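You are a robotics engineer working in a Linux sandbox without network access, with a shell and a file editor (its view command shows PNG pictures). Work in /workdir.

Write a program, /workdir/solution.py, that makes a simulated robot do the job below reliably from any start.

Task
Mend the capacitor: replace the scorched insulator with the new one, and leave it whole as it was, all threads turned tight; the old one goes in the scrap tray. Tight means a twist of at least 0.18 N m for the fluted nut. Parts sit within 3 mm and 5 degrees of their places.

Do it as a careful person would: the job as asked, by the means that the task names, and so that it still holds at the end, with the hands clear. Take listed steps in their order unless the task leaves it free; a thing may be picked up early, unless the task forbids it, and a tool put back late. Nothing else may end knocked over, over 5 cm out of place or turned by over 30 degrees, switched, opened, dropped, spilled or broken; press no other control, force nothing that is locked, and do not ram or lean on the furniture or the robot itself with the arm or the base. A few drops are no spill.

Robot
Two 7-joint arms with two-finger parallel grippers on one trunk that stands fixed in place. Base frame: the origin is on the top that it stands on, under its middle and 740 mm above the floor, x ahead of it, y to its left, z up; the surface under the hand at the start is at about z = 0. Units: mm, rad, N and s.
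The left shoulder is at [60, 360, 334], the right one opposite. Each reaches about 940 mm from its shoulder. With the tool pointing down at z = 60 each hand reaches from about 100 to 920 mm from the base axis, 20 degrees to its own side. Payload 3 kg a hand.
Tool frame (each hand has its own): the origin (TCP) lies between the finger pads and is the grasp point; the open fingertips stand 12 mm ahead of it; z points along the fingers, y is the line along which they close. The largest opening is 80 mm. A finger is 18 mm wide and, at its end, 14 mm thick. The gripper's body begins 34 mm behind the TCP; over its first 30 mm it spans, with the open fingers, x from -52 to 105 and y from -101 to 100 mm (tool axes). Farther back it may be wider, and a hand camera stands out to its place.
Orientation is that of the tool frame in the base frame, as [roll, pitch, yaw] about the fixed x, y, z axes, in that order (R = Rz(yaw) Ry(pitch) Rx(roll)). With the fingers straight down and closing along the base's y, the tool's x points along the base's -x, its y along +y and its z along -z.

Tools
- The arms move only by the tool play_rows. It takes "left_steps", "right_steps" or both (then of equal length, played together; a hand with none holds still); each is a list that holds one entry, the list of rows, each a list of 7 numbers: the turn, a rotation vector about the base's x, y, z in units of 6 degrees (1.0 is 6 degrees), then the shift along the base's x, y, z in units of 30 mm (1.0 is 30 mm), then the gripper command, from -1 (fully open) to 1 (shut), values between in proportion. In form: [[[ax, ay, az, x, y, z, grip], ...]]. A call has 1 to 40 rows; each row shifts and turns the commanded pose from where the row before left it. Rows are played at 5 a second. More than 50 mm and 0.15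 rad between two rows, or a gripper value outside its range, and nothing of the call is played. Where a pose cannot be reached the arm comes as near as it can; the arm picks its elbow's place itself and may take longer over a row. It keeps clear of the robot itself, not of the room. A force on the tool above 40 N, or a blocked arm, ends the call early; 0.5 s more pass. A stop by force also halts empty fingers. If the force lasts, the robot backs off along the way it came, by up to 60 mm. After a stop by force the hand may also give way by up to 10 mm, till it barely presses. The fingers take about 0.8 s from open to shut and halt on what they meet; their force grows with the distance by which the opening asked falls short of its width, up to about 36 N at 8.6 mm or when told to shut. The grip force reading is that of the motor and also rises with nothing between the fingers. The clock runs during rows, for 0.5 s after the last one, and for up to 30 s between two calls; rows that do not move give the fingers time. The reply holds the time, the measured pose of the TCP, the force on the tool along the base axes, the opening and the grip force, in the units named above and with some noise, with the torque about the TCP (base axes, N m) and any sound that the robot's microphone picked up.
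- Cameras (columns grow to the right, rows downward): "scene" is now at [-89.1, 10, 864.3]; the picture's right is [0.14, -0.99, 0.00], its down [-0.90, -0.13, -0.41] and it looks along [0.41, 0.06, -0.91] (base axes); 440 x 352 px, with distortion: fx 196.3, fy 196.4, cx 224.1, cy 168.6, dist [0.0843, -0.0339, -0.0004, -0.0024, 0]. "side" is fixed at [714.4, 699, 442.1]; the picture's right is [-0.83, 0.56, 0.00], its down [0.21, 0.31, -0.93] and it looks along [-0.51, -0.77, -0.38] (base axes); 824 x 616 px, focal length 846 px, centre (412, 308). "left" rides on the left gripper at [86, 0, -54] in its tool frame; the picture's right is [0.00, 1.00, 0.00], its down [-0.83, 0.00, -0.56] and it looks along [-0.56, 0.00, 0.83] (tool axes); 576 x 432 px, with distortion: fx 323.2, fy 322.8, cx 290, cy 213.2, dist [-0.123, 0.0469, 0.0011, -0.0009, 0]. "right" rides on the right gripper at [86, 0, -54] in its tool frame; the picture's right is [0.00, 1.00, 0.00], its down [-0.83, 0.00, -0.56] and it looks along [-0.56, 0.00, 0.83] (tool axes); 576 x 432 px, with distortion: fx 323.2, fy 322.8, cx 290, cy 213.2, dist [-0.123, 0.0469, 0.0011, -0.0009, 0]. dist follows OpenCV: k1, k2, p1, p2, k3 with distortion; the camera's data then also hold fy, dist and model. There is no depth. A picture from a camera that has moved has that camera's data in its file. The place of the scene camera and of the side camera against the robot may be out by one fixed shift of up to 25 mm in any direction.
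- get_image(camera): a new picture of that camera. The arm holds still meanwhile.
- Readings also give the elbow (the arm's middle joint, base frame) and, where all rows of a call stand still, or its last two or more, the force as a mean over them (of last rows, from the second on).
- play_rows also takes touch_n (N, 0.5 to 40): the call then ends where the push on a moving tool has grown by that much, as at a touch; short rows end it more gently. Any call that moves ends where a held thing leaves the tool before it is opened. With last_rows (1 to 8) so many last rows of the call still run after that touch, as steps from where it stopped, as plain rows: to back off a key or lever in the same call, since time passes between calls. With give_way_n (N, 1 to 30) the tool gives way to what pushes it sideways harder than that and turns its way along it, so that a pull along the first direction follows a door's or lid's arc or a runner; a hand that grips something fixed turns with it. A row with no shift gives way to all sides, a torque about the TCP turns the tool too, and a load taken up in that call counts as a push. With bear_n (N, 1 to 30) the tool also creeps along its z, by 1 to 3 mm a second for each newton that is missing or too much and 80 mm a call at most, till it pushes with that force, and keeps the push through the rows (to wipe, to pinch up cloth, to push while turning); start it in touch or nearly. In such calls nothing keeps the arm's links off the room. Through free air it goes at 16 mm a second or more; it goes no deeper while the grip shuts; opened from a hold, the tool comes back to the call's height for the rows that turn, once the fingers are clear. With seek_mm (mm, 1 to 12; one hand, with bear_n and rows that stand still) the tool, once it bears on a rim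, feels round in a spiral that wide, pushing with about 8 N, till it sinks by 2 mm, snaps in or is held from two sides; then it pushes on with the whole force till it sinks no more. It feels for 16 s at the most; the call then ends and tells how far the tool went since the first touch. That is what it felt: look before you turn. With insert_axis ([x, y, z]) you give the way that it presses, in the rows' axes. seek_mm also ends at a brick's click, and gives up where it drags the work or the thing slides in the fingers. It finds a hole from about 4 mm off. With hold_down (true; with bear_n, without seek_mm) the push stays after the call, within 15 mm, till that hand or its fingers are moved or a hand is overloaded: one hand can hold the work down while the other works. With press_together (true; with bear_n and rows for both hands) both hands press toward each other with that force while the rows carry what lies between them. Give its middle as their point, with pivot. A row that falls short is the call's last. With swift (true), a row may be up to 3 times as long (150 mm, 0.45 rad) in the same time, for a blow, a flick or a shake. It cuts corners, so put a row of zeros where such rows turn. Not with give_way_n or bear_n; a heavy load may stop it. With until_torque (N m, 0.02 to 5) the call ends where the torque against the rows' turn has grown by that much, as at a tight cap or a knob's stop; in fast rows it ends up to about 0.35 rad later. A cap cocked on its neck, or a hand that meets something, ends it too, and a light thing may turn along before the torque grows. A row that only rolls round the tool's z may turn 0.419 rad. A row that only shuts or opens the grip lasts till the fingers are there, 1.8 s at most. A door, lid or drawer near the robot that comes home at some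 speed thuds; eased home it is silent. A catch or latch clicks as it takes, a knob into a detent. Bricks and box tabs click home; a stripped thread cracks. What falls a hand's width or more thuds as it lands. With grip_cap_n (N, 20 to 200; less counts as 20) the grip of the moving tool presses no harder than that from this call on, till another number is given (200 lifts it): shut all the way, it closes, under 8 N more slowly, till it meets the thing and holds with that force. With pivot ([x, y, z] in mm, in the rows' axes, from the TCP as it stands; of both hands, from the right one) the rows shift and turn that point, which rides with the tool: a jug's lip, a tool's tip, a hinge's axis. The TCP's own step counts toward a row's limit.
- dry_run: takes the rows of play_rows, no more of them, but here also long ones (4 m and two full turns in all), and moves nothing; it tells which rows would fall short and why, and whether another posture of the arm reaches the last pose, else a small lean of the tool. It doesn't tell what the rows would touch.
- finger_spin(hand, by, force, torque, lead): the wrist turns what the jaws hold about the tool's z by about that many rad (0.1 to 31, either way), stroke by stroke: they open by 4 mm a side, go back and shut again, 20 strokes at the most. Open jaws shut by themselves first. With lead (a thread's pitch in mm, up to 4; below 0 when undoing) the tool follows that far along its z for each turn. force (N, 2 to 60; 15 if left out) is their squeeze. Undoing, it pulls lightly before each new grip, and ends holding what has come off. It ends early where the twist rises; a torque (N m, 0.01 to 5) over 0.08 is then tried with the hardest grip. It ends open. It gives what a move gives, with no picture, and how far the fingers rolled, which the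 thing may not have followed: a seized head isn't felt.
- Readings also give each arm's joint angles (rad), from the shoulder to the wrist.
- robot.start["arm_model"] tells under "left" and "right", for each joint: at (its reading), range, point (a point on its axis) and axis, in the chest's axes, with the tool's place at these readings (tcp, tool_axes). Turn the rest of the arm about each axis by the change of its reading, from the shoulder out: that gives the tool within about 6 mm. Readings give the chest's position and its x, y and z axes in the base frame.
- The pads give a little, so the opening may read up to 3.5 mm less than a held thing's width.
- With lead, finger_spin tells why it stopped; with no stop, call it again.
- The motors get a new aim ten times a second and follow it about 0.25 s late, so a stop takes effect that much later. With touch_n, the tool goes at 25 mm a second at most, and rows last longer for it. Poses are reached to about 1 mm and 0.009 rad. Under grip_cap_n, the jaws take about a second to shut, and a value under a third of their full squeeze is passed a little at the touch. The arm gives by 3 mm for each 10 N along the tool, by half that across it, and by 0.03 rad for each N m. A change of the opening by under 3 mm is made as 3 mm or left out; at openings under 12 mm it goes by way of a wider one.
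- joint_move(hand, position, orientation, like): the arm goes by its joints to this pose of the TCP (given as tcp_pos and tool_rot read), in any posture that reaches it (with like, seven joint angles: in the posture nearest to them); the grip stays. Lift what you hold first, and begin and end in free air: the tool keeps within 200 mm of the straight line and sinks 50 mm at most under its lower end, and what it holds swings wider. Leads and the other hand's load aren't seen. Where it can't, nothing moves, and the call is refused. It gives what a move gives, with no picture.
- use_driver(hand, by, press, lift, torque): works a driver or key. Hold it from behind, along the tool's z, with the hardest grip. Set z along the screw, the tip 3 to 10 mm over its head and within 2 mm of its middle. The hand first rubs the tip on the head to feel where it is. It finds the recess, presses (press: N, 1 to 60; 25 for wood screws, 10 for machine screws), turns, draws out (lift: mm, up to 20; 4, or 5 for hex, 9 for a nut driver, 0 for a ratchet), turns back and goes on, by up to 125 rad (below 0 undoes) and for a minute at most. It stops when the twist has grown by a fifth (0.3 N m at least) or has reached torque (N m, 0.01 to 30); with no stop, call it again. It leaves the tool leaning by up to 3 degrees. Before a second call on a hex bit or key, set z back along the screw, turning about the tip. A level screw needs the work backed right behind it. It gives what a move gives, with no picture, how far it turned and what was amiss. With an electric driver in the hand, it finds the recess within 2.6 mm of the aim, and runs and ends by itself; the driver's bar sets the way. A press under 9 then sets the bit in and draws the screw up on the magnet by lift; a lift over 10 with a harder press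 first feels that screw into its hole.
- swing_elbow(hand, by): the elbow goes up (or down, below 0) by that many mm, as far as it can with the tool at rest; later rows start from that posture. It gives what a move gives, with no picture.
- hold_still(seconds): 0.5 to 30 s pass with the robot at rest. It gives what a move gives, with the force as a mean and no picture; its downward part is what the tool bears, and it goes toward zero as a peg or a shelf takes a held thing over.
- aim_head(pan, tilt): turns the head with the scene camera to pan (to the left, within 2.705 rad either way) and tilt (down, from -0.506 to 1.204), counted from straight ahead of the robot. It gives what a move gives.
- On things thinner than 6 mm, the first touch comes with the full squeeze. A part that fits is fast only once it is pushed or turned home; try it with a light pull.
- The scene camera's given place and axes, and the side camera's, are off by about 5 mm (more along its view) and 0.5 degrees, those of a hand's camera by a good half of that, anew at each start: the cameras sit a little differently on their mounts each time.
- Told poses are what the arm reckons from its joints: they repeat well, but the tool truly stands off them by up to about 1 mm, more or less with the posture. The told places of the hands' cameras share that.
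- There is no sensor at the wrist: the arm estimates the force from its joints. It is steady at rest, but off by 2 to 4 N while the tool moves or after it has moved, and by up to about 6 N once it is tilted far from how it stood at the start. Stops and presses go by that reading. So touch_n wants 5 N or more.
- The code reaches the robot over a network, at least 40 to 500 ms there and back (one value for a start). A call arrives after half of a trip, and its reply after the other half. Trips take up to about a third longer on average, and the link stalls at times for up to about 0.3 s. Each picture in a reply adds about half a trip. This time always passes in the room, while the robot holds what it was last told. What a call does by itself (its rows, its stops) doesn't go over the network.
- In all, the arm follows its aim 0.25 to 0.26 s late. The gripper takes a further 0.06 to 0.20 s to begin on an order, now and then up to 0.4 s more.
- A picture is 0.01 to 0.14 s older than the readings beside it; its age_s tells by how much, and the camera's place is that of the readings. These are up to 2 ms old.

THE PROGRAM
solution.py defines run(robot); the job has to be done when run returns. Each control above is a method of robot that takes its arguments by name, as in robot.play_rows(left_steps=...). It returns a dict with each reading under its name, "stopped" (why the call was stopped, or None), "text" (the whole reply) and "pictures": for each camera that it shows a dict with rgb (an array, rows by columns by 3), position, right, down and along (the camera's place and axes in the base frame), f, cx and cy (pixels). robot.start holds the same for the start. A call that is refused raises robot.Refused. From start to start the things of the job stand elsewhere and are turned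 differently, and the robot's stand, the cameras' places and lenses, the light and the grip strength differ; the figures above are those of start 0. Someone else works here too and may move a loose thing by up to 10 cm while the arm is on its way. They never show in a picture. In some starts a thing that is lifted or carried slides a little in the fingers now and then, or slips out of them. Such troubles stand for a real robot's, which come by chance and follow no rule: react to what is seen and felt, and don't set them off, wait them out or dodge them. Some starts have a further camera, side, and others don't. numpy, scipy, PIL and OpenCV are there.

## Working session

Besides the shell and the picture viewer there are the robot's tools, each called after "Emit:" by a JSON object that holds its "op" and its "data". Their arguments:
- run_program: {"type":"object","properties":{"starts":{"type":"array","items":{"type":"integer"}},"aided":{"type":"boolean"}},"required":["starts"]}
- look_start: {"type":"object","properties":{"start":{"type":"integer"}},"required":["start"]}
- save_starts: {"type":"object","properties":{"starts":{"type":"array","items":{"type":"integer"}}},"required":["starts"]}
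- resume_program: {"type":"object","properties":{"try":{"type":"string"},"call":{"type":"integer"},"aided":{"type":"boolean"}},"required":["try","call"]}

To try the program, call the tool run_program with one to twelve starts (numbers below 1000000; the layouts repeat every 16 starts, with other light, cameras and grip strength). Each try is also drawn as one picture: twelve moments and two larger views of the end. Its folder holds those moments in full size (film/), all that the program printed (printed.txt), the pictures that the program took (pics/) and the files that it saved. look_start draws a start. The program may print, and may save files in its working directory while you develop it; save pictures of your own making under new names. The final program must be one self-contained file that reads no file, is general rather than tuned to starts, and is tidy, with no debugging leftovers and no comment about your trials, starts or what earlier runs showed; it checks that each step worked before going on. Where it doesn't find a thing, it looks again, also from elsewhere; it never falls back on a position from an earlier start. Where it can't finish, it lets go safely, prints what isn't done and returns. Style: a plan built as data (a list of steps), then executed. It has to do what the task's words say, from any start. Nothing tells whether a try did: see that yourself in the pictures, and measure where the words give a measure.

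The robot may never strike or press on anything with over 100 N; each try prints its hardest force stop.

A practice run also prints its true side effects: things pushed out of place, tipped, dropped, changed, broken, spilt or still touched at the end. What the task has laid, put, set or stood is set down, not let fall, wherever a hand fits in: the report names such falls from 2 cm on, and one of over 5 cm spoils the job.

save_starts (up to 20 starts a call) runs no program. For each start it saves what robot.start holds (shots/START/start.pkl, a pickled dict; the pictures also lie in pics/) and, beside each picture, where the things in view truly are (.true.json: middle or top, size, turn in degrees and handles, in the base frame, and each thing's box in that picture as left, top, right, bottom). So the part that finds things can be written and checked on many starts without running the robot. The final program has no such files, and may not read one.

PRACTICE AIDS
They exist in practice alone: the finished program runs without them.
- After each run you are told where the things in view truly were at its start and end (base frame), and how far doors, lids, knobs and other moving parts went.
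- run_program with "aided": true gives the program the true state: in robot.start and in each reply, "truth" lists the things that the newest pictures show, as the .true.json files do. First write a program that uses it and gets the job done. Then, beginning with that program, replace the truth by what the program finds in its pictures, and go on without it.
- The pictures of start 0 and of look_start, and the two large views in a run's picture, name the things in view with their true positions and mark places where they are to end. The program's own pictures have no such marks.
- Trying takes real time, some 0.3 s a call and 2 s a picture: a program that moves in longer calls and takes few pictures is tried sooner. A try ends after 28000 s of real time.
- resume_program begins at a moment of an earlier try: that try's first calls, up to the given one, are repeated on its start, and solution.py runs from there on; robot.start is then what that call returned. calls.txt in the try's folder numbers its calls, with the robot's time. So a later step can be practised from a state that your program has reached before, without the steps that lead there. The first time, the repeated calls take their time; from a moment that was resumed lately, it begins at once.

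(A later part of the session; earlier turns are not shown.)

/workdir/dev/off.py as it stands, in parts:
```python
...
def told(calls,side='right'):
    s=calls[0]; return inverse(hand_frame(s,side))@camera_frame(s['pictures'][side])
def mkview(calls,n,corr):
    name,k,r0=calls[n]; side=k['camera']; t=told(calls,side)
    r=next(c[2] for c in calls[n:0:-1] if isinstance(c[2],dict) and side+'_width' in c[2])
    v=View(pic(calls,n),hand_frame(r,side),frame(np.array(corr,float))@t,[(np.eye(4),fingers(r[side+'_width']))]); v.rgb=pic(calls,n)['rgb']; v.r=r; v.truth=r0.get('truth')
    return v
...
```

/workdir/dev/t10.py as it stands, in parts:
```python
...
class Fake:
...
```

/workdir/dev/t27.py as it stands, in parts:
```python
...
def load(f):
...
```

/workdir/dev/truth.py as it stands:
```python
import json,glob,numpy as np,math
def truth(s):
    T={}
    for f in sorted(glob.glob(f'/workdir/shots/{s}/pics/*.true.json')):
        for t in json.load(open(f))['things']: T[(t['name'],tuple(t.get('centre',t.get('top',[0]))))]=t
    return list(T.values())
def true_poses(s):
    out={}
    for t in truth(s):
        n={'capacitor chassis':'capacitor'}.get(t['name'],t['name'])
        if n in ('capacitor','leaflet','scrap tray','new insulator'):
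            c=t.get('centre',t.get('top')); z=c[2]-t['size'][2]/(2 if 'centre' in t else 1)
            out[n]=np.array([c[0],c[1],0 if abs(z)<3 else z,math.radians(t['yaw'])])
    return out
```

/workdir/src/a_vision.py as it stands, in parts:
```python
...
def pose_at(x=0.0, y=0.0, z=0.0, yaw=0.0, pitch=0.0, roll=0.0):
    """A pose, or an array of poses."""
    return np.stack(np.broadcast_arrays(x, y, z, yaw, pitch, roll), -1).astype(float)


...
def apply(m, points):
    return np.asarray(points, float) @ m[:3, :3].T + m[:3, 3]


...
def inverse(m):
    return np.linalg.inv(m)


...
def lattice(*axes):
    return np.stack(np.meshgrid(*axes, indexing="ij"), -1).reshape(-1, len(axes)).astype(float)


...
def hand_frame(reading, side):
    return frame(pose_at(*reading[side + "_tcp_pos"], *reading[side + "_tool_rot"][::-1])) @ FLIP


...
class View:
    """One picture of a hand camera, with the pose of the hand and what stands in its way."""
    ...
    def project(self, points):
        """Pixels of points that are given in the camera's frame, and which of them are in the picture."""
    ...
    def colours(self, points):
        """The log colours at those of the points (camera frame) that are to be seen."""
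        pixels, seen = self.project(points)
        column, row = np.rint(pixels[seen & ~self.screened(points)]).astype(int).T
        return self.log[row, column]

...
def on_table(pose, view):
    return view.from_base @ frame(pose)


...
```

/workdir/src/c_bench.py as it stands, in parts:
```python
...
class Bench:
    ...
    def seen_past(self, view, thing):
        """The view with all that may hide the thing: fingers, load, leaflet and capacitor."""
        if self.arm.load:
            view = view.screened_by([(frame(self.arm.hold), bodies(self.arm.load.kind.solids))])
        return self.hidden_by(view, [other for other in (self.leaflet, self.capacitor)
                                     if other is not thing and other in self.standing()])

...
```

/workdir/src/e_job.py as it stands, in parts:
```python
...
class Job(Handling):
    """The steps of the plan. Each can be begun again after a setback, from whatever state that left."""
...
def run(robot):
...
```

```bash
cd /workdir && ls runs | tr '\n' ' ' | cut -c1-3000; echo; ls runs/*/calls.pkl | wc -l; ls shots | wc -l; ls shots | tr '\n' ' '; cat src/b_arm.py
```

```text
002_start0 003_start0 004_start0 005_start0 006_start0 007_start0 008_start0 009_start0 009_start1 009_start2 010_start10 010_start11 010_start15 010_start2 010_start6 010_start8 011_start0 012_start0 013_start0 014_start15 015_start0 015_start15 015_start5 016_start0 017_start0 018_start15 018_start3 018_start4 018_start7 018_start8 018_start9 019_start1 019_start10 019_start11 019_start12 019_start13 019_start15 019_start2 019_start3 019_start5 019_start6 019_start7 019_start8 020_start0 021_start0 022_start6 022_start8 023_start6 023_start8 024_start0 024_start10 024_start11 024_start12 024_start13 024_start14 024_start15 024_start2 024_start3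 024_start4 024_start5 024_start7 025_start4 026_start7 027_start1 027_start10 027_start11 027_start12 027_start13 027_start14 027_start15 027_start4 027_start5 027_start9 028_start16 028_start18 028_start19 028_start20 028_start21 028_start22 028_start23 028_start24 028_start26 028_start27 028_start28 028_start31 029_start32 029_start33 029_start34 029_start35 029_start36 029_start37 029_start39 029_start40 029_start41 029_start42 029_start45 029_start46 030_start100 030_start101 030_start102 030_start103 030_start104 030_start105 030_start106 030_start107 030_start108 030_start109 030_start110 030_start111 031_start106 032_start48 032_start49 032_start50 032_start51 032_start52 032_start53 032_start55 032_start56 032_start57 032_start58 032_start59 032_start61 033_start56 034_start106 034_start107 034_start200 034_start201 034_start202 034_start203 034_start204 034_start205 034_start206 034_start207 034_start208 034_start58 

98
16
0 1 10 11 12 13 14 15 2 3 4 5 6 7 8 9 # ---------------------------------------------------------------- the arms
# A place is a pose of the hand frame. Its yaw is not wrapped, as it stands for how far the wrist is wound.

class Setback(Exception):
    """Something went wrong that another go at the step may mend."""


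@dataclass(eq=False)
class Thing:
    name: str
    kind: Kind
    seat: tuple = None         # x and z of its place on the chassis
    mounted: bool = False
    lift: float = 0.0          # how far above its seat it stands on the studs
    tilt: float = 0.0          # the pitch at which it has jammed on them
    pose: np.ndarray = None    # where it was last seen or left
    lost: bool = False         # whether it fell from there and has not been seen since
    fell: bool = False         # whether it lies as it fell
    berth: np.ndarray = None   # the pose on the table that is kept free for it


PARKING_AZIMUTH, PARKING_RADIUS, PARKING_HEIGHT = 2.3, 620.0, 400.0   # of the left hand, about its own base
FLANGE = np.array([[0.0, 0.0, 207.0]])
# Balls that hold the hand (x, y, z, radius), and points under the forearm, from the flange with x away from the base.
BALLS = np.array([(0, 79, 85, 40), (0, -79, 85, 40), (-82, 0, 85, 40), (0, 0, 109, 72), (0, 0, 210, 61)], float)
FOREARM = np.array([(x, y, z) for x, z in ((50, -60), (0, -60), (-50, -57), (-100, -57), (-150, -57), (-220, -17),
                                           (-300, -7)) for y in (-55, 0, 55)], float)


def pillars_about(parked):
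    """Upright rods with round ends (x, y, bottom, top, radius) that hold the parked arm and the mast."""
    base, hub = parked.shoulder[:2], 80 * heading(parked.sense * parked.joints[0] + math.pi / 2)
    return np.array([(*base, 0, 146, 89), (*base, 0, 700, 68), (*base + hub, 330, 408, 59), (*base - hub, 330, 408, 59),
                     (0, 0, 0, 6, 76), (-60, 0, 0, 900, 45)])


def paced(path, pace, turn_pace):
    """The path cut into equal rows of at most pace mm and turn_pace rad."""
    path = np.array(path)
    shifts, turns = np.linalg.norm(np.diff(path, axis=0).reshape(-1, 2, 3), axis=2).T
    done = np.concatenate([[0], np.cumsum(np.maximum(shifts / pace, turns / turn_pace) + 1e-6)])
    return [*np.column_stack([np.interp(ticks(0, done[-1], 1)[1:], done, column) for column in path.T])]


def hand_underside(opening):
    """Points on the underside of the empty hand."""
    fingers_at = [lattice((-9, 0, 9), (-opening / 2 - out, opening / 2 + out), [z])
                  for out, z in ((0, -12), (14, -12), (20, 16), (26, 24))]
    return np.vstack([lattice(ticks(-32, 32, 11), ticks(-101, 101, 12), [33]),
                      lattice(ticks(-105, 53, 11), ticks(-30, 30, 12), [41]), *fingers_at])


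def footprint(kind, margin=0.0):
    """Points on the underside of a thing."""
    return lattice(*(ticks(-size / 2 - margin, size / 2 + margin, 12) for size in (kind.length, kind.width)), [0])


def fingertips(opening):
    return lattice((-9, 9), (-opening / 2 - 7, opening / 2 + 7), [-12])


def tip_depth(lean):
    """How far the fingertips reach below the TCP when the hand leans by so much."""
    return 12 * np.cos(lean) + 9 * np.abs(np.sin(lean))


class Arm:
    def __init__(self, robot, side):
        start, model = robot.start, robot.start["arm_model"][side]
        self.robot, self.side, self.reading = robot, side, start
        self.shoulder = np.add(start["chest position"], model["point"][0])
        self.sense = model["axis"][0][2]
        self.wrist_range = model["range"][6]
        self.pillars = []
        self.mount = inverse(hand_frame(start, side)) @ camera_frame(start["pictures"][side])
        self.doubt = 8.0     # how far off the camera's mount may be
        self.opening = self.width
        self.load = None     # the thing in the fingers
        self.hold = None     # its pose in the hand frame
        self.take_bearings()

    # what the arm knows of itself

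    @property
    def width(self):
        return self.reading[self.side + "_width"]

    @property
    def joints(self):
        return self.reading[self.side + "_joint angles"]

    @property
    def place(self):
        hand = hand_frame(self.reading, self.side)
        return pose_from(hand, self.azimuth(hand[:3, 3]) - self.sense * self.joints[6])

    def take_bearings(self):
        """Go on from the measured pose. The aim that the robot holds is the goal plus a small trim."""
        self.aim, self.goal, self.trim = self.place, self.place, np.zeros(6)

    def azimuth(self, points):
        return np.arctan2(points[..., 1] - self.shoulder[1], points[..., 0] - self.shoulder[0])

    def flanges(self, places):
        """For each place the level pose at the flange whose x points away from the arm's base."""
        points = spread_out(places, FLANGE)[..., 0, :]
        return pose_at(*np.moveaxis(points, -1, 0), self.azimuth(points))

    def balls(self):
        """Balls that hold the hand and the long edges of its load."""
        if not self.load:
            return BALLS
        length, width = self.load.kind.length, self.load.kind.width
        edges = spread_out(self.hold, lattice(ticks(-length / 2, length / 2, 44), (-width / 2, width / 2), [0]))
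        return np.vstack([BALLS, np.insert(edges, 3, 6.0, axis=1)])

    def clearance(self, places, rise=0.0):
        """By how many mm the places, and all up to rise above them, are in range and clear of the robot itself."""
        if rise:
            return np.min([self.clearance(places + z * UP) for z in ticks(0, rise, 50)], 0)
        balls = self.balls()
        flanges, centres = self.flanges(places), spread_out(places, balls[:, :3])
        axis, outward = frame(places)[..., :3, 2], frame(flanges)[..., :3, 0]
        outward = outward - axis * (axis * outward).sum(-1, keepdims=True)
        wrist = flanges[..., :3] - 88 * outward / np.linalg.norm(outward, axis=-1, keepdims=True)
        stretch = np.linalg.norm(wrist - self.shoulder, axis=-1)
        winding = self.sense * (flanges[..., 3] - places[..., 3])
        gaps = [stretch - 209, 700 - stretch, 1000 * (winding - self.wrist_range[0] - 0.25),
                1000 * (self.wrist_range[1] - 0.25 - winding)]
        for pillar in self.pillars:
            beyond = centres[..., 2] - np.clip(centres[..., 2], *pillar[2:4])
            gaps.append((np.hypot(distance(centres, pillar), beyond) - balls[:, 3] - pillar[4]).min(-1))
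        return np.min(gaps, 0)

    def underside(self):
        """Points on the underside of the hand and of its load."""
        if not self.load:
            return hand_underside(max(self.opening, self.width))
        kind = self.load.kind
        return np.vstack([hand_underside(kind.grip.width), spread_out(self.hold, footprint(kind))])

    def places_for(self, poses):
        """The places of the hand that put its load at these poses."""
        return compose(poses, relative(self.hold, np.zeros(6)))

    def lowered_to(self, level, places):
        """The places, each at the height at which the load, or else the fingertips, touch the level."""
        lowest = spread_out(places, self.underside())[..., 2].min(-1)
        return places + (level - lowest)[..., None] * UP

    def load_pose(self):
        return compose(self.place, self.hold)

    def curve(self, start, end, bow=0.0, turn_from=0.0, turn_till=1.0):
        """A path that sweeps about the arm's own base, bowed outward by a share of its length."""
        polar = [[distance(place, self.shoulder), self.azimuth(place), place[2]] for place in (start, end)]
        t, (radius, azimuth, z) = np.linspace(0, 1, 60), np.linspace(*polar, 60).T
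        radius = radius + bow * distance(start, end) * np.sin(math.pi * t)
        angles = [np.interp(t, [turn_from, turn_till], ends) for ends in zip(start[3:], end[3:])]
        return pose_at(*self.shoulder[:2, None] + radius * heading(azimuth), z, *angles)

    def in_the_open(self, place):
        """The place, moved so far from the rest of the robot that the hand can turn there as it likes."""
        xy = place[:2]
        for *centre, radius in [(*self.shoulder[:2], 190), *self.pillars[:, [0, 1, 4]]] * 3:
            xy = centre + (xy - centre) * max(1, (radius + 130) / np.linalg.norm(xy - centre))
        return np.array([*xy, *place[2:]])

    def ways_to(self, goal):
        """Some paths to the goal, the plainest first; the last goes by way of the open."""
        ways = [self.curve(self.goal, goal, bow, *timing) for bow in (0, -0.15, 0.15, -0.35)
                for timing in ((0, 1), (0, 0.5), (0.5, 1))]
        out, back = self.in_the_open(self.goal), self.in_the_open(goal)
        detour = [self.in_the_open(place) for place in self.curve(out, back)[1:-1:2]]
        return np.array([*ways, [*np.linspace(self.goal, out, 15), *detour, *np.linspace(back, goal, 16)]])

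    # moving

    def rows(self, aims):
        rows, grip = [], float(np.clip(1 - self.opening / 40, -1, 1))
        frames = frame(np.array([self.aim, *aims]))
        for old, new in zip(frames, frames[1:]):
            turn = Rotation.from_matrix(new[:3, :3] @ old[:3, :3].T).as_rotvec(degrees=True)
            rows.append([*map(float, turn / 6), *map(float, (new - old)[:3, 3] / 30), grip])
        return {self.side + "_steps": [rows]}

    def rows_in_reach(self, places):
        """How many of the places, taken in turn, the robot expects to reach."""
        short = re.search(r"fall short: row (\d+)", self.robot.dry_run(**self.rows(places))["text"])
        return int(short.group(1)) - 1 if short else len(places)

    def play(self, places, **options):
        """Play a row for each place. Returns whether a touch ended the rows."""
        for first in range(0, len(places), 40):
            goals = np.array(places[first:first + 40])
            self.reading = self.robot.play_rows(**self.rows(goals + self.trim), **options)
            self.aim, self.goal = goals[-1] + self.trim, goals[-1]
            stopped, text = self.reading["stopped"], self.reading["text"]
            touched = bool(stopped) and "touch_n" in options and "the force on the tool" in text
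            short = "out of reach" in text and mismatch(self.place, self.goal) > 4
            if touched and "as much as was asked" in text:
                self.aim[2] = self.goal[2] = self.place[2]
                self.trim[2] = 0.0
            elif stopped or "out of reach" in text:
                self.take_bearings()
            self.check_load()
            if touched:
                return True
            if stopped or short:
                raise Setback(f"the {self.side} arm was stopped: {stopped or 'out of reach'}")
        return False

    def check_load(self):
        if self.load and (abs(self.width - self.load.kind.grip.width) > 5 or "left the tool" in self.reading["text"]):
            thing = self.forget_load()
            thing.lost = thing.fell = True
            self.set_jaws(max(thing.kind.grip.width, self.width) + 12)
            raise Setback(f"the {thing.name} slipped out of the fingers")

    def follow(self, *path, pace=28.0):
        """Follow a path through free air, and come to rest. Where the arm falls short, it backs off a little."""
        def back_off():
            reached = mismatch(np.array(way), self.place).argmin()
            self.play(paced([self.goal, *way[max(reached - 2, 0):reached + 1][::-1]], pace, 0.14))

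        way, self.trim = [self.goal, *paced([self.goal, *path], pace, 0.14)], np.zeros(6)
        try:
            self.play(way[1:] + [path[-1]] * 2)
        except Setback:
            if "out of reach" in self.reading["text"]:
                back_off()
            raise
        if mismatch(self.place, self.goal) > 6:
            back_off()
            self.play([self.goal] * 2)
            if mismatch(self.place, self.goal) > 6:
                self.take_bearings()
            raise Setback(f"the {self.side} arm fell short of its goal")

    def settle(self, place, within=0.5):
        """Go to a place nearby, and trim away what the arm misses it by."""
        if np.abs(place - self.goal).max() > 0.001:
            self.play(paced([self.goal, place], 5.0, 0.05))
        for _ in range(2):
            miss = (place - self.place) * [0.8, 0.8, 0.8, 0.5, 0, 0]
            if np.linalg.norm(miss * [1, 1, 0.7, 50, 0, 0]) < within:
                break
            self.trim = np.clip(self.trim + miss, -pose_at(3, 3, 3, 0.01), pose_at(3, 3, 3, 0.01))
            self.play([place])

    def feel(self, z, pace=5.0, force=8.0):
        """Go straight up or down to z. Returns whether the hand met something on the way."""
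        return self.play(paced([self.goal, at_height(self.goal, z)], pace, 1), touch_n=force)

    def bear_down(self, z, sure=-math.inf):
        """Go down to z at most. Returns whether the hand met something: below sure, or twice at one height."""
        for _ in range(5):
            before = self.place[2]
            if not self.feel(z, pace=1.5, force=6.5):
                return False
            if self.place[2] < sure or self.place[2] > before - 0.7:
                break
        return True

    def touch_down(self, z):
        """Go down till the hand bears on something, which is expected at z. Returns how far above z it stopped."""
        if self.goal[2] > z + 9:
            self.feel(z + 7)
        self.bear_down(z - 9, sure=z + 1.2)
        return self.place[2] - z

    def ease_off(self, rise=0.8):
        """Stop pushing on what the hand touches, and rise just clear of it."""
        self.trim = np.zeros(6)
        self.play([pose_at(*self.place[:3], *self.goal[3:]) + rise * UP] * 2)

    def push(self, shift):
        """Push level by the shift, or till that takes force, and draw back a little."""
        if self.play(paced([self.goal, self.goal + shift], 4, 1), touch_n=15):
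            self.take_bearings()
        self.play([self.goal - 4 * shift / np.linalg.norm(shift)])

    def seek(self):
        """Bear on a rim and feel round till the load sinks in."""
        self.reading = self.robot.play_rows(**self.rows([self.aim] * 3), bear_n=8, seek_mm=5)
        self.take_bearings()
        self.check_load()

    def roll(self, yaw, rise=0.0):
        """Roll about the fingers' axis to the yaw, rising a little as a thread would have it."""
        start = self.goal * LEVEL
        self.play([start, *paced([start, start + rise * UP + (yaw - start[3]) * TURN], 5.0, 0.4)])

    def spin(self, angle, torque):
        """Let the wrist screw a nut on by the angle. Returns how far it rolled, if the twist rose to the torque."""
        axis = self.goal[:2]
        self.reading = self.robot.finger_spin(hand=self.side, by=float(angle), force=30, torque=torque, lead=PITCH)
        self.take_bearings()
        self.opening, self.goal[:2] = self.width, axis
        rolled = re.search(r"fingers rolled: (-?[\d.]+)", self.reading["text"])
        return abs(float(rolled.group(1))) if rolled and "rose to the torque" in self.reading["text"] else None

    def set_jaws(self, opening):
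        self.opening = min(opening, 80.0)
        self.reading = self.robot.play_rows(**self.rows([self.aim]))
        if self.reading["stopped"]:
            self.take_bearings()

    def straighten(self, tolerance=0.45):
        """Bring the elbow back into the plane of shoulder and hand, if it has wandered off. Needs free air."""
        joints, azimuth = self.joints, self.flanges(self.goal)[3]
        if abs(joints[2]) < tolerance:
            return
        like = [self.sense * azimuth, joints[1], 0, joints[3], 0, joints[5], self.sense * (azimuth - self.goal[3])]
        try:
            self.reading = self.robot.joint_move(
                hand=self.side, position=self.goal[:3].tolist(), like=[float(angle) for angle in like],
                orientation=pose_from(frame(self.goal) @ FLIP)[:2:-1].tolist())
        except self.robot.Refused:
            return
        self.aim, self.trim = self.goal.copy(), np.zeros(6)
        if self.reading["stopped"]:
            self.take_bearings()
        self.check_load()

    # holding and seeing

    def shut_on(self, thing):
        for _ in range(2):
            self.set_jaws(0.0)
            if -3 < self.width - thing.kind.grip.width < 1.6:
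                return
        self.set_jaws(max(thing.kind.grip.opening, self.width + 8))
        raise Setback(f"the jaws did not shut on the {thing.name}")

    def take_up(self, thing):
        """Note that the shut jaws now bear the thing; they have drawn it into their middle and square to them."""
        place, pose = self.place, thing.pose
        if not thing.kind.period:
            pose = compose(pose, (place[3] - pose[3]) * TURN)
        self.load, self.hold = thing, relative(place, pose) * [1, 0, 1, 1, 1, 0]
        self.hold[3] = wrap(math.pi * round(self.hold[3] / math.pi) if thing.kind.grip.play else self.hold[3])
        thing.mounted = thing.fell = False

    def forget_load(self):
        thing, thing.pose = self.load, self.load_pose() * LEVEL
        self.load = None
        return thing

    def let_go(self, gap=14.0):
        self.set_jaws(self.forget_load().kind.grip.width + gap)

    def look(self):
        picture = self.robot.get_image(camera=self.side)["pictures"][self.side]
        return View(picture, hand_frame(self.reading, self.side), self.mount, [(np.eye(4), fingers(self.width))])
```

```bash
cd /workdir && cat > dev/t31.py <<'EOF'
"""Hues of fingers and things in the survey views of many starts."""
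exec(open('/workdir/dev/t10.py').read().split("if __name__")[0])
def one(run):
    try: calls=load(run,75)
    except Exception: return None
    s=int(run.split('start')[1])%16; T={k:pose_at(*v) for k,v in true_poses(s).items()}
    ns=[n for n in range(1,len(calls)) if calls[n][0]=='get_image' and isinstance(calls[n][2],dict)]
    if not ns or 'leaflet' not in T: return None
    job=Job(Fake(calls[0])); job.leaflet.pose=T['leaflet']; job.capacitor.pose=T['capacitor']
    out=dict(run=run,fing=[],pads=[])
    for n in ns[:10]:
        v0=mkview(calls,n,np.zeros(6))
        if v0.r['right_width']<79: continue
        f=[]
        for (x0,x1,y0,y1) in ((60,90,400,420),(490,520,400,420)):
            r,g,b=np.median(v0.log[y0:y1,x0:x1].reshape(-1,3),0); f.append((r-g,b-g,g))
        out['fing'].append(f)
        f=[]
        for (x0,x1,y0,y1) in ((130,150,335,355),(430,450,335,355)):
            r,g,b=np.median(v0.log[y0:y1,x0:x1].reshape(-1,3),0); f.append((r-g,b-g,g))
        out['pads'].append(f)
        for name,pose in T.items():
            thing=job.things[name]; kind=thing.kind; v=job.seen_past(v0,thing)
            rim=np.column_stack([kind.border[:,:2]-8*kind.border[:,2:4],kind.border[:,5]])
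            c=v.colours(apply(on_table(pose,v),rim))
            if len(c)>0.6*len(rim):
                r,g,b=np.median(c,0); out.setdefault(name,[]).append((r-g,b-g,g))
    return out
if __name__=='__main__':
    from multiprocessing import Pool
    seen={}
    for p in sorted(glob.glob('/workdir/runs/0[123]*/calls.pkl')):
        r=p.split('/')[-2]
        if r[:3] in ('019','024','027','028','029','032','034'): seen[r.split('start')[1]]=r
    with Pool(2) as P: R=[r for r in P.map(one,list(seen.values()),1) if r and r['fing']]
    pickle.dump(R,open('/workdir/dev/casts.pkl','wb'))
    for r in R:
        print(r['run'].ljust(13),'F',np.median(np.array(r['fing']).reshape(-1,3),0),'sd',np.array(r['fing']).reshape(-1,3).std(0)[:2],'P',np.median(np.array(r['pads']).reshape(-1,3),0)[:2],*[k[:3]+str(np.median(r[k],0)[:2]) for k in ('leaflet','capacitor','new insulator','scrap tray') if k in r])
EOF
OMP_NUM_THREADS=1 timeout 550 python3 dev/t31.py 2>&1 | sed 's/  */ /g'
```

```text
027_start1 F [-0.01 0.04 4.76] sd [0.01 0.01] P [0.02 0.03] lea[ 0.03 -0.01] cap[-0.26 0.26] new[0.01 0.01] scr[1.22 0.11]
027_start10 F [-0.08 0.06 4.94] sd [0.01 0.01] P [-0.06 0.04] lea[-0.05 0.02] cap[-0.3 0.27] new[-0.06 0.04] scr[1.01 0.11]
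027_start11 F [-0.05 0.04 4.75] sd [0.01 0.01] P [-0.03 0.04] lea[-0. -0.01] cap[-0.27 0.23] new[-0.03 0.02]
027_start12 F [-0.02 0.02 4.77] sd [0.01 0.01] P [0. 0.01] lea[ 0.02 -0.03] cap[-0.19 0.21] new[-0. -0.01] scr[1.18 0.07]
027_start13 F [-0.11 0.03 4.92] sd [0.01 0.01] P [-0.09 0.03] lea[-0.07 -0.01] cap[-0.36 0.24] new[-0.09 0.01] scr[1.11 0.11]
027_start15 F [-0.09 0.05 4.75] sd [0.01 0.01] P [-0.07 0.04] lea[-0.06 -0. ] cap[-0.3 0.26] new[-0.07 0.03] scr[0.93 0.09]
024_start3 F [-0.08 0.04 4.78] sd [0.01 0.01] P [-0.06 0.04] lea[-0.04 -0. ] cap[-0.29 0.22] new[-0.05 0.02] scr[1.15 0.1 ]
027_start5 F [-0.04 0.02 4.84] sd [0.01 0.01] P [-0.03 0.01] lea[-0.01 -0.03] cap[-0.27 0.18] new[-0.03 -0. ] scr[1.27 0.09]
019_start6 F [-0.06 0.02 4.64] sd [0.01 0.01] P [-0.04 0.01] lea[-0.02 -0.04] cap[-0.25 0.21] new[-0.04 -0.01] scr[1.12 0.08]
024_start7 F [-0.03 0.01 4.91] sd [0.01 0.01] P [-0.01 -0.01] lea[ 0. -0.05] cap[-0.23 0.15] new[-0.02 -0.02] scr[1.01 0.04]
019_start8 F [-0.07 0.07 4.75] sd [0.01 0.01] P [-0.05 0.06] lea[-0.03 0.02] cap[-0.22 0.21] new[-0.05 0.05] scr[1.21 0.15]
024_start0 F [-0.06 0.03 4.75] sd [0.01 0.01] P [-0.06 0.04] lea[-0.03 -0.02] cap[-0.26 0.25] new[-0.05 0.01] scr[1.13 0.09]
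027_start14 F [-0.06 0.04 4.78] sd [0.01 0.01] P [-0.05 0.04] lea[-0.02 -0.01] cap[-0.31 0.22] new[-0.04 0.02] scr[1.05 0.08]
024_start2 F [-0.08 0.04 4.62] sd [0.01 0.01] P [-0.06 0.03] lea[-0.05 -0.01] cap[-0.27 0.24] new[-0.06 0.02]
027_start4 F [-0.08 0.04 4.89] sd [0.01 0.01] P [-0.05 0.02] lea[-0.03 -0.02] cap[-0.27 0.22] new[-0.06 0.01] scr[1.17 0.1 ]
027_start9 F [-0.05 0.03 4.8 ] sd [0.01 0.01] P [-0.03 0.03] lea[-0.01 -0.02] cap[-0.26 0.22] new[-0.03 0.01] scr[1.16 0.09]
028_start16 F [-0.06 0.01 4.86] sd [0.02 0.01] P [-0.04 -0. ] lea[-0.02 -0.04] cap[-0.26 0.21] new[-0.04 -0.01] scr[1.12 0.07]
028_start18 F [-0.08 0.04 4.8 ] sd [0.01 0.01] P [-0.06 0.03] lea[-0.05 -0.01] cap[-0.3 0.23] new[-0.06 0.02]
028_start19 F [-0.04 0.03 4.74] sd [0.02 0.01] P [-0.02 0.02] lea[ 0. -0.02] cap[-0.25 0.22] new[-0.02 -0. ] scr[1.17 0.09]
028_start20 F [-0.02 0.02 4.77] sd [0.01 0.01] P [-0. 0.01] lea[ 0.01 -0.03] cap[-0.23 0.23] new[-0.01 0. ] scr[1.22 0.09]
028_start21 F [-0.04 0.03 4.92] sd [0.01 0.01] P [-0.02 0.01] lea[-0. -0.02] cap[-0.26 0.2 ] new[-0.02 0. ] scr[1.33 0.09]
028_start22 F [-0.08 0.03 4.78] sd [0.01 0.01] P [-0.06 0.02] lea[-0.03 -0.02] cap[-0.22 0.2 ] new[-0.06 0. ] scr[1.18 0.09]
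028_start23 F [-0.06 0.05 4.72] sd [0.01 0.01] P [-0.03 0.04] lea[-0.01 -0.01] cap[-0.29 0.22] new[-0.03 0.02] scr[1.25 0.11]
028_start24 F [-0.04 0.04 4.84] sd [0.01 0.01] P [-0.02 0.03] lea[ 0. -0.01] cap[-0.2 0.18] new[-0.02 0.02] scr[1.11 0.1 ]
028_start26 F [-0.07 0.03 4.96] sd [0.01 0.01] P [-0.05 0.02] lea[-0.02 -0.02] cap[-0.26 0.23] new[-0.04 0.01] scr[1.25 0.1 ]
028_start27 F [-0.06 0.03 4.76] sd [0.01 0.01] P [-0.04 0.02] lea[-0.02 -0.02] cap[-0.28 0.2 ] new[-0.04 0.01]
028_start28 F [-0.06 0.06 4.65] sd [0.02 0.01] P [-0.05 0.06] lea[-0.02 0.01] cap[-0.26 0.28] new[-0.05 0.05] scr[1.18 0.14]
028_start31 F [-0.04 0.02 4.63] sd [0.01 0.01] P [-0.02 0.02] lea[ 0. -0.03] cap[-0.26 0.21] new[-0.03 0.01] scr[1.17 0.08]
029_start32 F [-0.06 -0.01 4.91] sd [0.02 0.01] P [-0.03 -0.02] lea[-0.02 -0.06] cap[-0.3 0.13] new[-0.05 -0.02] scr[1.14 0.04]
029_start33 F [-0.04 0.01 4.89] sd [0.01 0.01] P [-0.02 0.01] lea[-0. -0.04] cap[-0.27 0.21] new[-0.02 -0.01] scr[1.19 0.07]
029_start34 F [-0.04 0.05 4.88] sd [0.01 0.01] P [-0.01 0.04] lea[0. 0.] cap[-0.21 0.27] new[-0.02 0.03]
029_start35 F [-0.05 -0.01 4.87] sd [0.01 0.01] P [-0.03 -0.02] lea[-0.01 -0.07] cap[-0.27 0.16] new[-0.03 -0.02] scr[1.26 0.05]
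029_start36 F [-0.07 0.07 4.87] sd [0.01 0.01] P [-0.05 0.06] lea[-0.03 0.02] cap[-0.27 0.26] new[-0.04 0.05] scr[1.3 0.16]
029_start37 F [-0.01 0.01 4.67] sd [0.01 0.01] P [0.01 0.01] lea[ 0.03 -0.04] cap[-0.24 0.16] new[ 0.01 -0.01] scr[1.22 0.07]
029_start39 F [-0.05 0.04 4.84] sd [0.01 0.01] P [-0.03 0.03] lea[-0.01 -0.02] cap[-0.26 0.18] new[-0.04 0.01] scr[1.28 0.1 ]
029_start40 F [-0.07 0.02 4.72] sd [0.02 0.01] P [-0.07 0.02] lea[-0.04 -0.02] cap[-0.28 0.22] new[-0.06 0. ] scr[1.15 0.09]
029_start41 F [-0.01 0.01 4.84] sd [0.01 0.01] P [0.01 0.01] lea[ 0.02 -0.03] cap[-0.24 0.16] new[-0. 0.] scr[1.19 0.09]
029_start42 F [-0.07 0.02 4.83] sd [0.01 0.01] P [-0.05 0.03] lea[-0.02 -0.03] cap[-0.24 0.26] new[-0.08 0.03] scr[1.13 0.09]
029_start45 F [-0.03 0.02 5.06] sd [0.01 0.01] P [-0.01 0. ] lea[ 0.01 -0.03] cap[-0.28 0.2 ] new[-0.02 -0. ] scr[1.17 0.08]
029_start46 F [-0.09 0.03 4.78] sd [0.01 0.01] P [-0.06 0.02] lea[-0.04 -0.02] cap[-0.33 0.25] new[-0.06 0.01] scr[1.09 0.1 ]
032_start48 F [-0.04 0.03 4.85] sd [0.01 0.01] P [-0.02 0.02] lea[ 0. -0.02] cap[-0.27 0.24] new[-0.02 0. ] scr[1.19 0.07]
032_start49 F [-0.04 0.02 4.98] sd [0.01 0.01] P [-0.03 0.02] lea[-0. -0.03] cap[-0.26 0.19] new[-0.02 0. ] scr[1.16 0.07]
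032_start50 F [-0.02 0.02 4.7 ] sd [0.01 0.01] P [-0. 0.02] lea[ 0.02 -0.03] cap[-0.26 0.18] new[ 0. -0.01]
032_start51 F [0.02 0.04 4.88] sd [0.01 0.01] P [0.04 0.03] lea[ 0.07 -0.02] cap[-0.23 0.18] new[ 0.04 -0. ] scr[1.26 0.08]
032_start52 F [-0.06 0.06 4.85] sd [0.01 0.01] P [-0.04 0.06] lea[-0.02 0.02] cap[-0.26 0.27] new[-0.04 0.05] scr[1.36 0.14]
032_start53 F [-0.05 0.01 4.75] sd [0.01 0.01] P [-0.03 0.01] lea[-0. -0.04] cap[-0.26 0.22] new[-0.03 0. ] scr[1.3 0.08]
032_start55 F [-0.08 0.05 4.91] sd [0.01 0.01] P [-0.05 0.04] lea[-0.03 -0.01] cap[-0.27 0.24] new[-0.06 0.02] scr[1.11 0.1 ]
032_start56 F [-0.02 0.03 4.67] sd [0.01 0.01] P [0.01 0.02] lea[ 0.02 -0.01] cap[-0.2 0.23] new[-0. 0.] scr[1.27 0.1 ]
032_start57 F [-0. -0.01 4.7 ] sd [0.01 0.01] P [ 0.02 -0.03] lea[ 0.03 -0.07] cap[-0.25 0.17] new[ 0.01 -0.04] scr[1.24 0.04]
034_start58 F [-0.09 0.03 4.8 ] sd [0.01 0.01] P [-0.07 0.02] lea[-0.05 -0.02] cap[-0.28 0.22] new[-0.07 0.01] scr[1.17 0.07]
032_start59 F [-0.05 0.03 4.84] sd [0.01 0.01] P [-0.03 0.02] lea[-0.01 -0.03] cap[-0.24 0.19] new[-0.03 0.01]
032_start61 F [-0.06 0.04 4.93] sd [0.01 0.01] P [-0.04 0.04] lea[-0.02 -0.01] cap[-0.32 0.25] new[-0.04 0.02] scr[1.15 0.11]
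034_start106 F [-0.03 -0.06 4.89] sd [0.01 0.01] P [-0.01 -0.07] lea[ 0.01 -0.11] cap[-0.22 0.13] new[-0.01 -0.07] scr[ 1.14 -0.02]
034_start107 F [-0.04 0.02 4.88] sd [0.01 0.01] P [-0.02 0.02] lea[-0. -0.03] cap[-0.25 0.22] new[-0.03 0.01]
034_start200 F [-0.07 0.05 4.93] sd [0.01 0.01] P [-0.04 0.04] lea[-0.03 -0. ] cap[-0.28 0.22] new[-0.05 0.02] scr[1.22 0.13]
034_start201 F [-0.05 0.05 4.81] sd [0.01 0.01] P [-0.03 0.05] lea[-0.02 -0. ] cap[-0.28 0.27] new[-0.04 0.03] scr[1.19 0.11]
034_start202 F [-0.06 0.06 4.96] sd [0.01 0.01] P [-0.05 0.06] lea[-0.02 0.01] cap[-0.25 0.26] new[-0.04 0.03] scr[1.2 0.12]
034_start203 F [-0.07 0.05 4.71] sd [0.01 0.01] P [-0.06 0.04] lea[-0.03 -0.01] cap[-0.26 0.25] new[-0.05 0.01]
034_start204 F [-0.04 0. 4.78] sd [0.01 0.01] P [-0.03 -0. ] lea[-0.01 -0.04] cap[-0.27 0.22] new[-0.03 -0.01] scr[1.15 0.05]
034_start205 F [-0.05 0.03 4.92] sd [0.01 0.01] P [-0.03 0.02] lea[-0.01 -0.02] cap[-0.3 0.24] new[-0.03 0.01] scr[1.16 0.11]
034_start206 F [-0.09 0.02 4.68] sd [0.01 0.01] P [-0.07 0.02] lea[-0.05 -0.02] cap[-0.34 0.23] new[-0.06 0. ] scr[1.07 0.08]
034_start207 F [-0.04 0.02 4.7 ] sd [0.01 0.01] P [-0.01 0.01] lea[ 0.01 -0.04] cap[-0.23 0.21] new[-0.02 -0. ] scr[1.02 0.06]
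034_start208 F [-0.09 0.05 4.83] sd [0.01 0.01] P [-0.07 0.04] lea[-0.05 -0. ] cap[-0.33 0.28] new[-0.07 0.03] scr[1.12 0.12]
```

```bash
cd /workdir && cp -r src dev/v9 && cat > dev/t32.py <<'EOF'
exec(open('/workdir/dev/off.py').read())
np.set_printoptions(suppress=True,linewidth=200,precision=2)
ims=[]
for run in ('034_start106','034_start200','034_start207','032_start51'):
    calls=load(run,2); s=calls[0]; p=s['pictures']['right']
    rgb=p['rgb'] if p['rgb'].ndim==3 else cv2.imdecode(p['rgb'],1)
    v=View(dict(p,rgb=rgb),hand_frame(s,'right'),told(calls),[])
    o=s['right_width']
    pts=lattice([-10],[sg*(o/2+d) for sg in (-1,1) for d in (14,17,20)],(22,25,28))
    px,ok=v.project(apply(inverse(v.mount),pts))
    im=cv2.resize(rgb[...,::-1],None,fx=1.5,fy=1.5).copy()
    for q in px: cv2.circle(im,tuple(np.int32(q*1.5)),2,(0,0,255),-1)
    ims.append(im[350:]); c=np.median(v.colours(apply(inverse(v.mount),pts)),0); print(run,o,ok.sum(),c-c[1],c[1])
cv2.imwrite('/workdir/dev/a.png',np.vstack([np.hstack(ims[:2]),np.hstack(ims[2:])]))
EOF
python3 dev/t32.py; cat dev/harness.py | head -120
```

```text
034_start106 80.1 12 [-0.02  0.   -0.07] 5.010481
034_start200 80.0 12 [-0.06  0.    0.04] 4.944781
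034_start207 80.0 9 [-0.04  0.    0.01] 4.5610747
032_start51 80.1 12 [0.02 0.   0.02] 4.893586


# ================================================================ DEV HARNESS (never in the final build)
import pickle as _pk, time as _tm, traceback as _tb, os as _os, glob as _gl
_REPLAY = globals().get("_REPLAY")      # (folder, number of calls)
_STOP = globals().get("_STOP")
_EXP = globals().get("_EXP")            # file that takes over when the replay ends
class _Takeover(BaseException): pass
_real_run = run
_L = []
_state = dict(clock=0.0, depth=0, truth={}, n=0, log=None, pics=0)

def _log(*a):
    line = "%4d %6.1f %s%s" % (_state["n"], _state["clock"], " " * _state["depth"], " ".join(str(x) for x in a))
    _state["log"].write(line + "\n"); _state["log"].flush()

def _r(x, d=1):
    if isinstance(x, Thing): return x.name
    if isinstance(x, View): return "view"
    if isinstance(x, Arm): return x.side
    if isinstance(x, np.ndarray):
        if x.ndim > 1 or x.size > 12: return "arr%s" % (x.shape,)
        if len(x) == 6 and abs(x[4:]).max() < 0.0005: x = x[:4]
        return "[" + " ".join(("%.1f" if i < 3 else "%.3f") % v for i, v in enumerate(x)) + "]"
    if isinstance(x, (float, np.floating)): return "%.2f" % x
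    if isinstance(x, (list, tuple)): return "(" + ",".join(_r(v) for v in x[:5]) + ")"
    return str(x)

class _Spy:
    def __init__(s, robot, old=None):
        s._r, s._old, s.Refused = robot, old or [], robot.Refused
        s.start = s._old[0] if s._old else robot.start
        s._f = open("calls.pkl", "wb"); s._dump(s.start); s._old = s._old[1:]
    def _dump(s, x):
        _pk.dump(x, s._f); s._f.flush()
    def __getattr__(s, name):
        def call(**k):
            if s._old:
                nm, kk, r = s._old.pop(0)
                if nm != name: raise RuntimeError("replay diverged: %s / %s" % (nm, name))
                if name == "play_rows":
                    key = [q for q in k if q.endswith("_steps")][0]
                    a, b = np.array(k[key]), np.array(kk.get(key, [[[0]]]))
                    if a.shape != b.shape or np.abs(a - b).max() > 0.02: _log("REPLAY DIFFERS", a.shape, b.shape)
                if isinstance(r, dict):
                    r = dict(r); r["pictures"] = {c: dict(p, rgb=cv2.imdecode(p["rgb"], 1)) for c, p in r.get("pictures", {}).items()}
            else:
                if _EXP and not _state.get("taken"): _state["taken"] = 1; raise _Takeover
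                try: r = _inject(s._r, k) if name == "play_rows" and _DROP else getattr(s._r, name)(**k)
                except s._r.Refused as e: r = str(e)
            _state["n"] += 1
            if isinstance(r, str):
                s._dump((name, k, r)); _log("REFUSED", name, r); raise s.Refused(r)
            s._dump((name, k, dict(r, pictures={c: dict(p, rgb=cv2.imencode(".jpg", p["rgb"], [cv2.IMWRITE_JPEG_QUALITY, 100, cv2.IMWRITE_JPEG_SAMPLING_FACTOR, cv2.IMWRITE_JPEG_SAMPLING_FACTOR_444])[1] if _state["n"] > 900 else cv2.imencode(".png", p["rgb"], [cv2.IMWRITE_PNG_COMPRESSION, 6])[1]) for c, p in (r.get("pictures") or {}).items()})))
            _state["clock"] = r.get("clock", _state["clock"])
            if name == "get_image":
                _state["truth"] = r.get("truth") or []; _log("PIC", k["camera"]); _watch()
            if name == "dry_run" and "fall short" in r["text"]: _log("dry:", r["text"].replace("\n", " / ")[:230])
            if name in ("finger_spin", "joint_move") or r.get("stopped") and "as much as" not in r["text"]:
                _log(name.upper(), {q: v for q, v in k.items() if "steps" not in q and name != "joint_move"}, [l for l in r["text"].split("\n") if not l.startswith(("left_", "right_", "chest", "head", "clock"))], r.get("right_tcp_pos"), r.get("right_width"), r.get("right_joint angles"))
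            elif name == "play_rows":
                odd = [l for l in r["text"].split("\n") if not l.startswith(("left_", "right_", "chest", "head", "clock", "stops so far", "right joints", "left joints")) and "as much as" not in l]
                if odd: _log("NOTE", odd)
            return r
        return call

_DROP = globals().get("_DROP")          # chance per carried row that the harness lets the load fall
_rng = np.random.default_rng()
def _inject(robot, k):
    job = _state.get("job"); rows = k.get("right_steps", [[]])[0]
    if job is None or job.arm.load is None or not job.arm.load.seat or len(rows) < 3 or "bear_n" in k or _rng.random() > _DROP * len(rows) * (0.3 if "touch_n" in k else 1):
        return robot.play_rows(**k)
    cut = _rng.integers(1, len(rows)); part = job.arm.load
    r = robot.play_rows(**dict(k, right_steps=[rows[:cut]]))
    if r["stopped"]: return r
    robot.play_rows(right_steps=[[[0, 0, 0, 0, 0, 0, max(1 - (part.kind.grip.width + 3.5) / 40, -1)]] * 3])
    r = robot.play_rows(right_steps=[[[0, 0, 0, 0, 0, 0, 1]]])
    _log("INJECTED DROP", part.name, "at", r["right_tcp_pos"], "w", r["right_width"])
    return dict(r, stopped="the held thing left the tool", text=r["text"] + "\nthe held thing left the tool")

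def _watch():
    """Log true changes of things that the program doesn't expect."""
    seen, job = _state.setdefault("seen", {}), _state.get("job")
    for t in _state["truth"]:
        if "centre" not in t or t["name"] in ("stand-off", "lower plate"): continue
        c = np.array(t["centre"], float)
        mine = [q for q in job.things.values() if _TRUE.get(q.name, q.name) == t["name"]]
        known = [job.arm.load_pose() if q is job.arm.load else job.pose_of(q) for q in mine if (job.capacitor.pose if q.mounted else q.pose) is not None]
        off = min([np.linalg.norm(k[:2] - c[:2]) for k in known], default=None)
        old = seen.setdefault(t["name"], [])
        new = bool(old) and min(np.linalg.norm(c - o) for o in old[-4:]) > 8
        if (new and off is not None and off > 12) or ((t.get("tilt") or 0) > 8 and new): _log("UNEXPECTED", t["name"], t["centre"], "yaw", t.get("yaw"), "tilt", t.get("tilt"), "was", old[-1])
        if new or not old: old.append(c)
    lost = [q for q in job.things.values() if q.lost]
    for q in lost: _log("LOST TRUTH", q.name, [(t["centre"], t.get("yaw"), t.get("tilt")) for t in _state["truth"] if t["name"] == _TRUE.get(q.name, q.name)])

_TRUE = {"capacitor": "capacitor chassis", "first nut": "fluted nut", "second nut": "fluted nut"}
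def _truth(thing, near):
    c = [t for t in _state["truth"] if t["name"] == _TRUE.get(thing.name, thing.name) and "centre" in t]
    if not c or near is None: return ""
    t = min(c, key=lambda t: np.linalg.norm(np.array(t["centre"][:2]) - near[:2]))
    return "TRUE d=%s dz=%.0f dyaw=%.0f tilt=%s" % (np.round(near[:2] - t["centre"][:2], 1), near[2] + thing.kind.height / 2 - t["centre"][2], math.degrees(wrap(near[3] - math.radians(t["yaw"]), math.pi)) if thing.kind.period else 0, t.get("tilt"))

def _trace(cls, name, after=None, enter=True):
    f = getattr(cls, name)
    def g(self, *a, **k):
        head = "%s(%s)" % (name, ",".join([_r(x) for x in a] + ["%s=%s" % (q, _r(v)) for q, v in k.items()]))
        if enter: _log(head); _state["depth"] += 1
        try: r = f(self, *a, **k)
        except Setback as e:
            if not hasattr(e, "seen"): e.seen = 1; _log("SETBACK", e)
            raise
        finally: _state["depth"] -= enter
        if after: _log("" if enter else head, "->", _r(r), after(self, *a))
        return r
    g.__name__ = name
    setattr(cls, name, g)

_fit0 = fit
def fit(views, solids, to_camera, start, spread, spans=(6, 3, 2, 2)):
```

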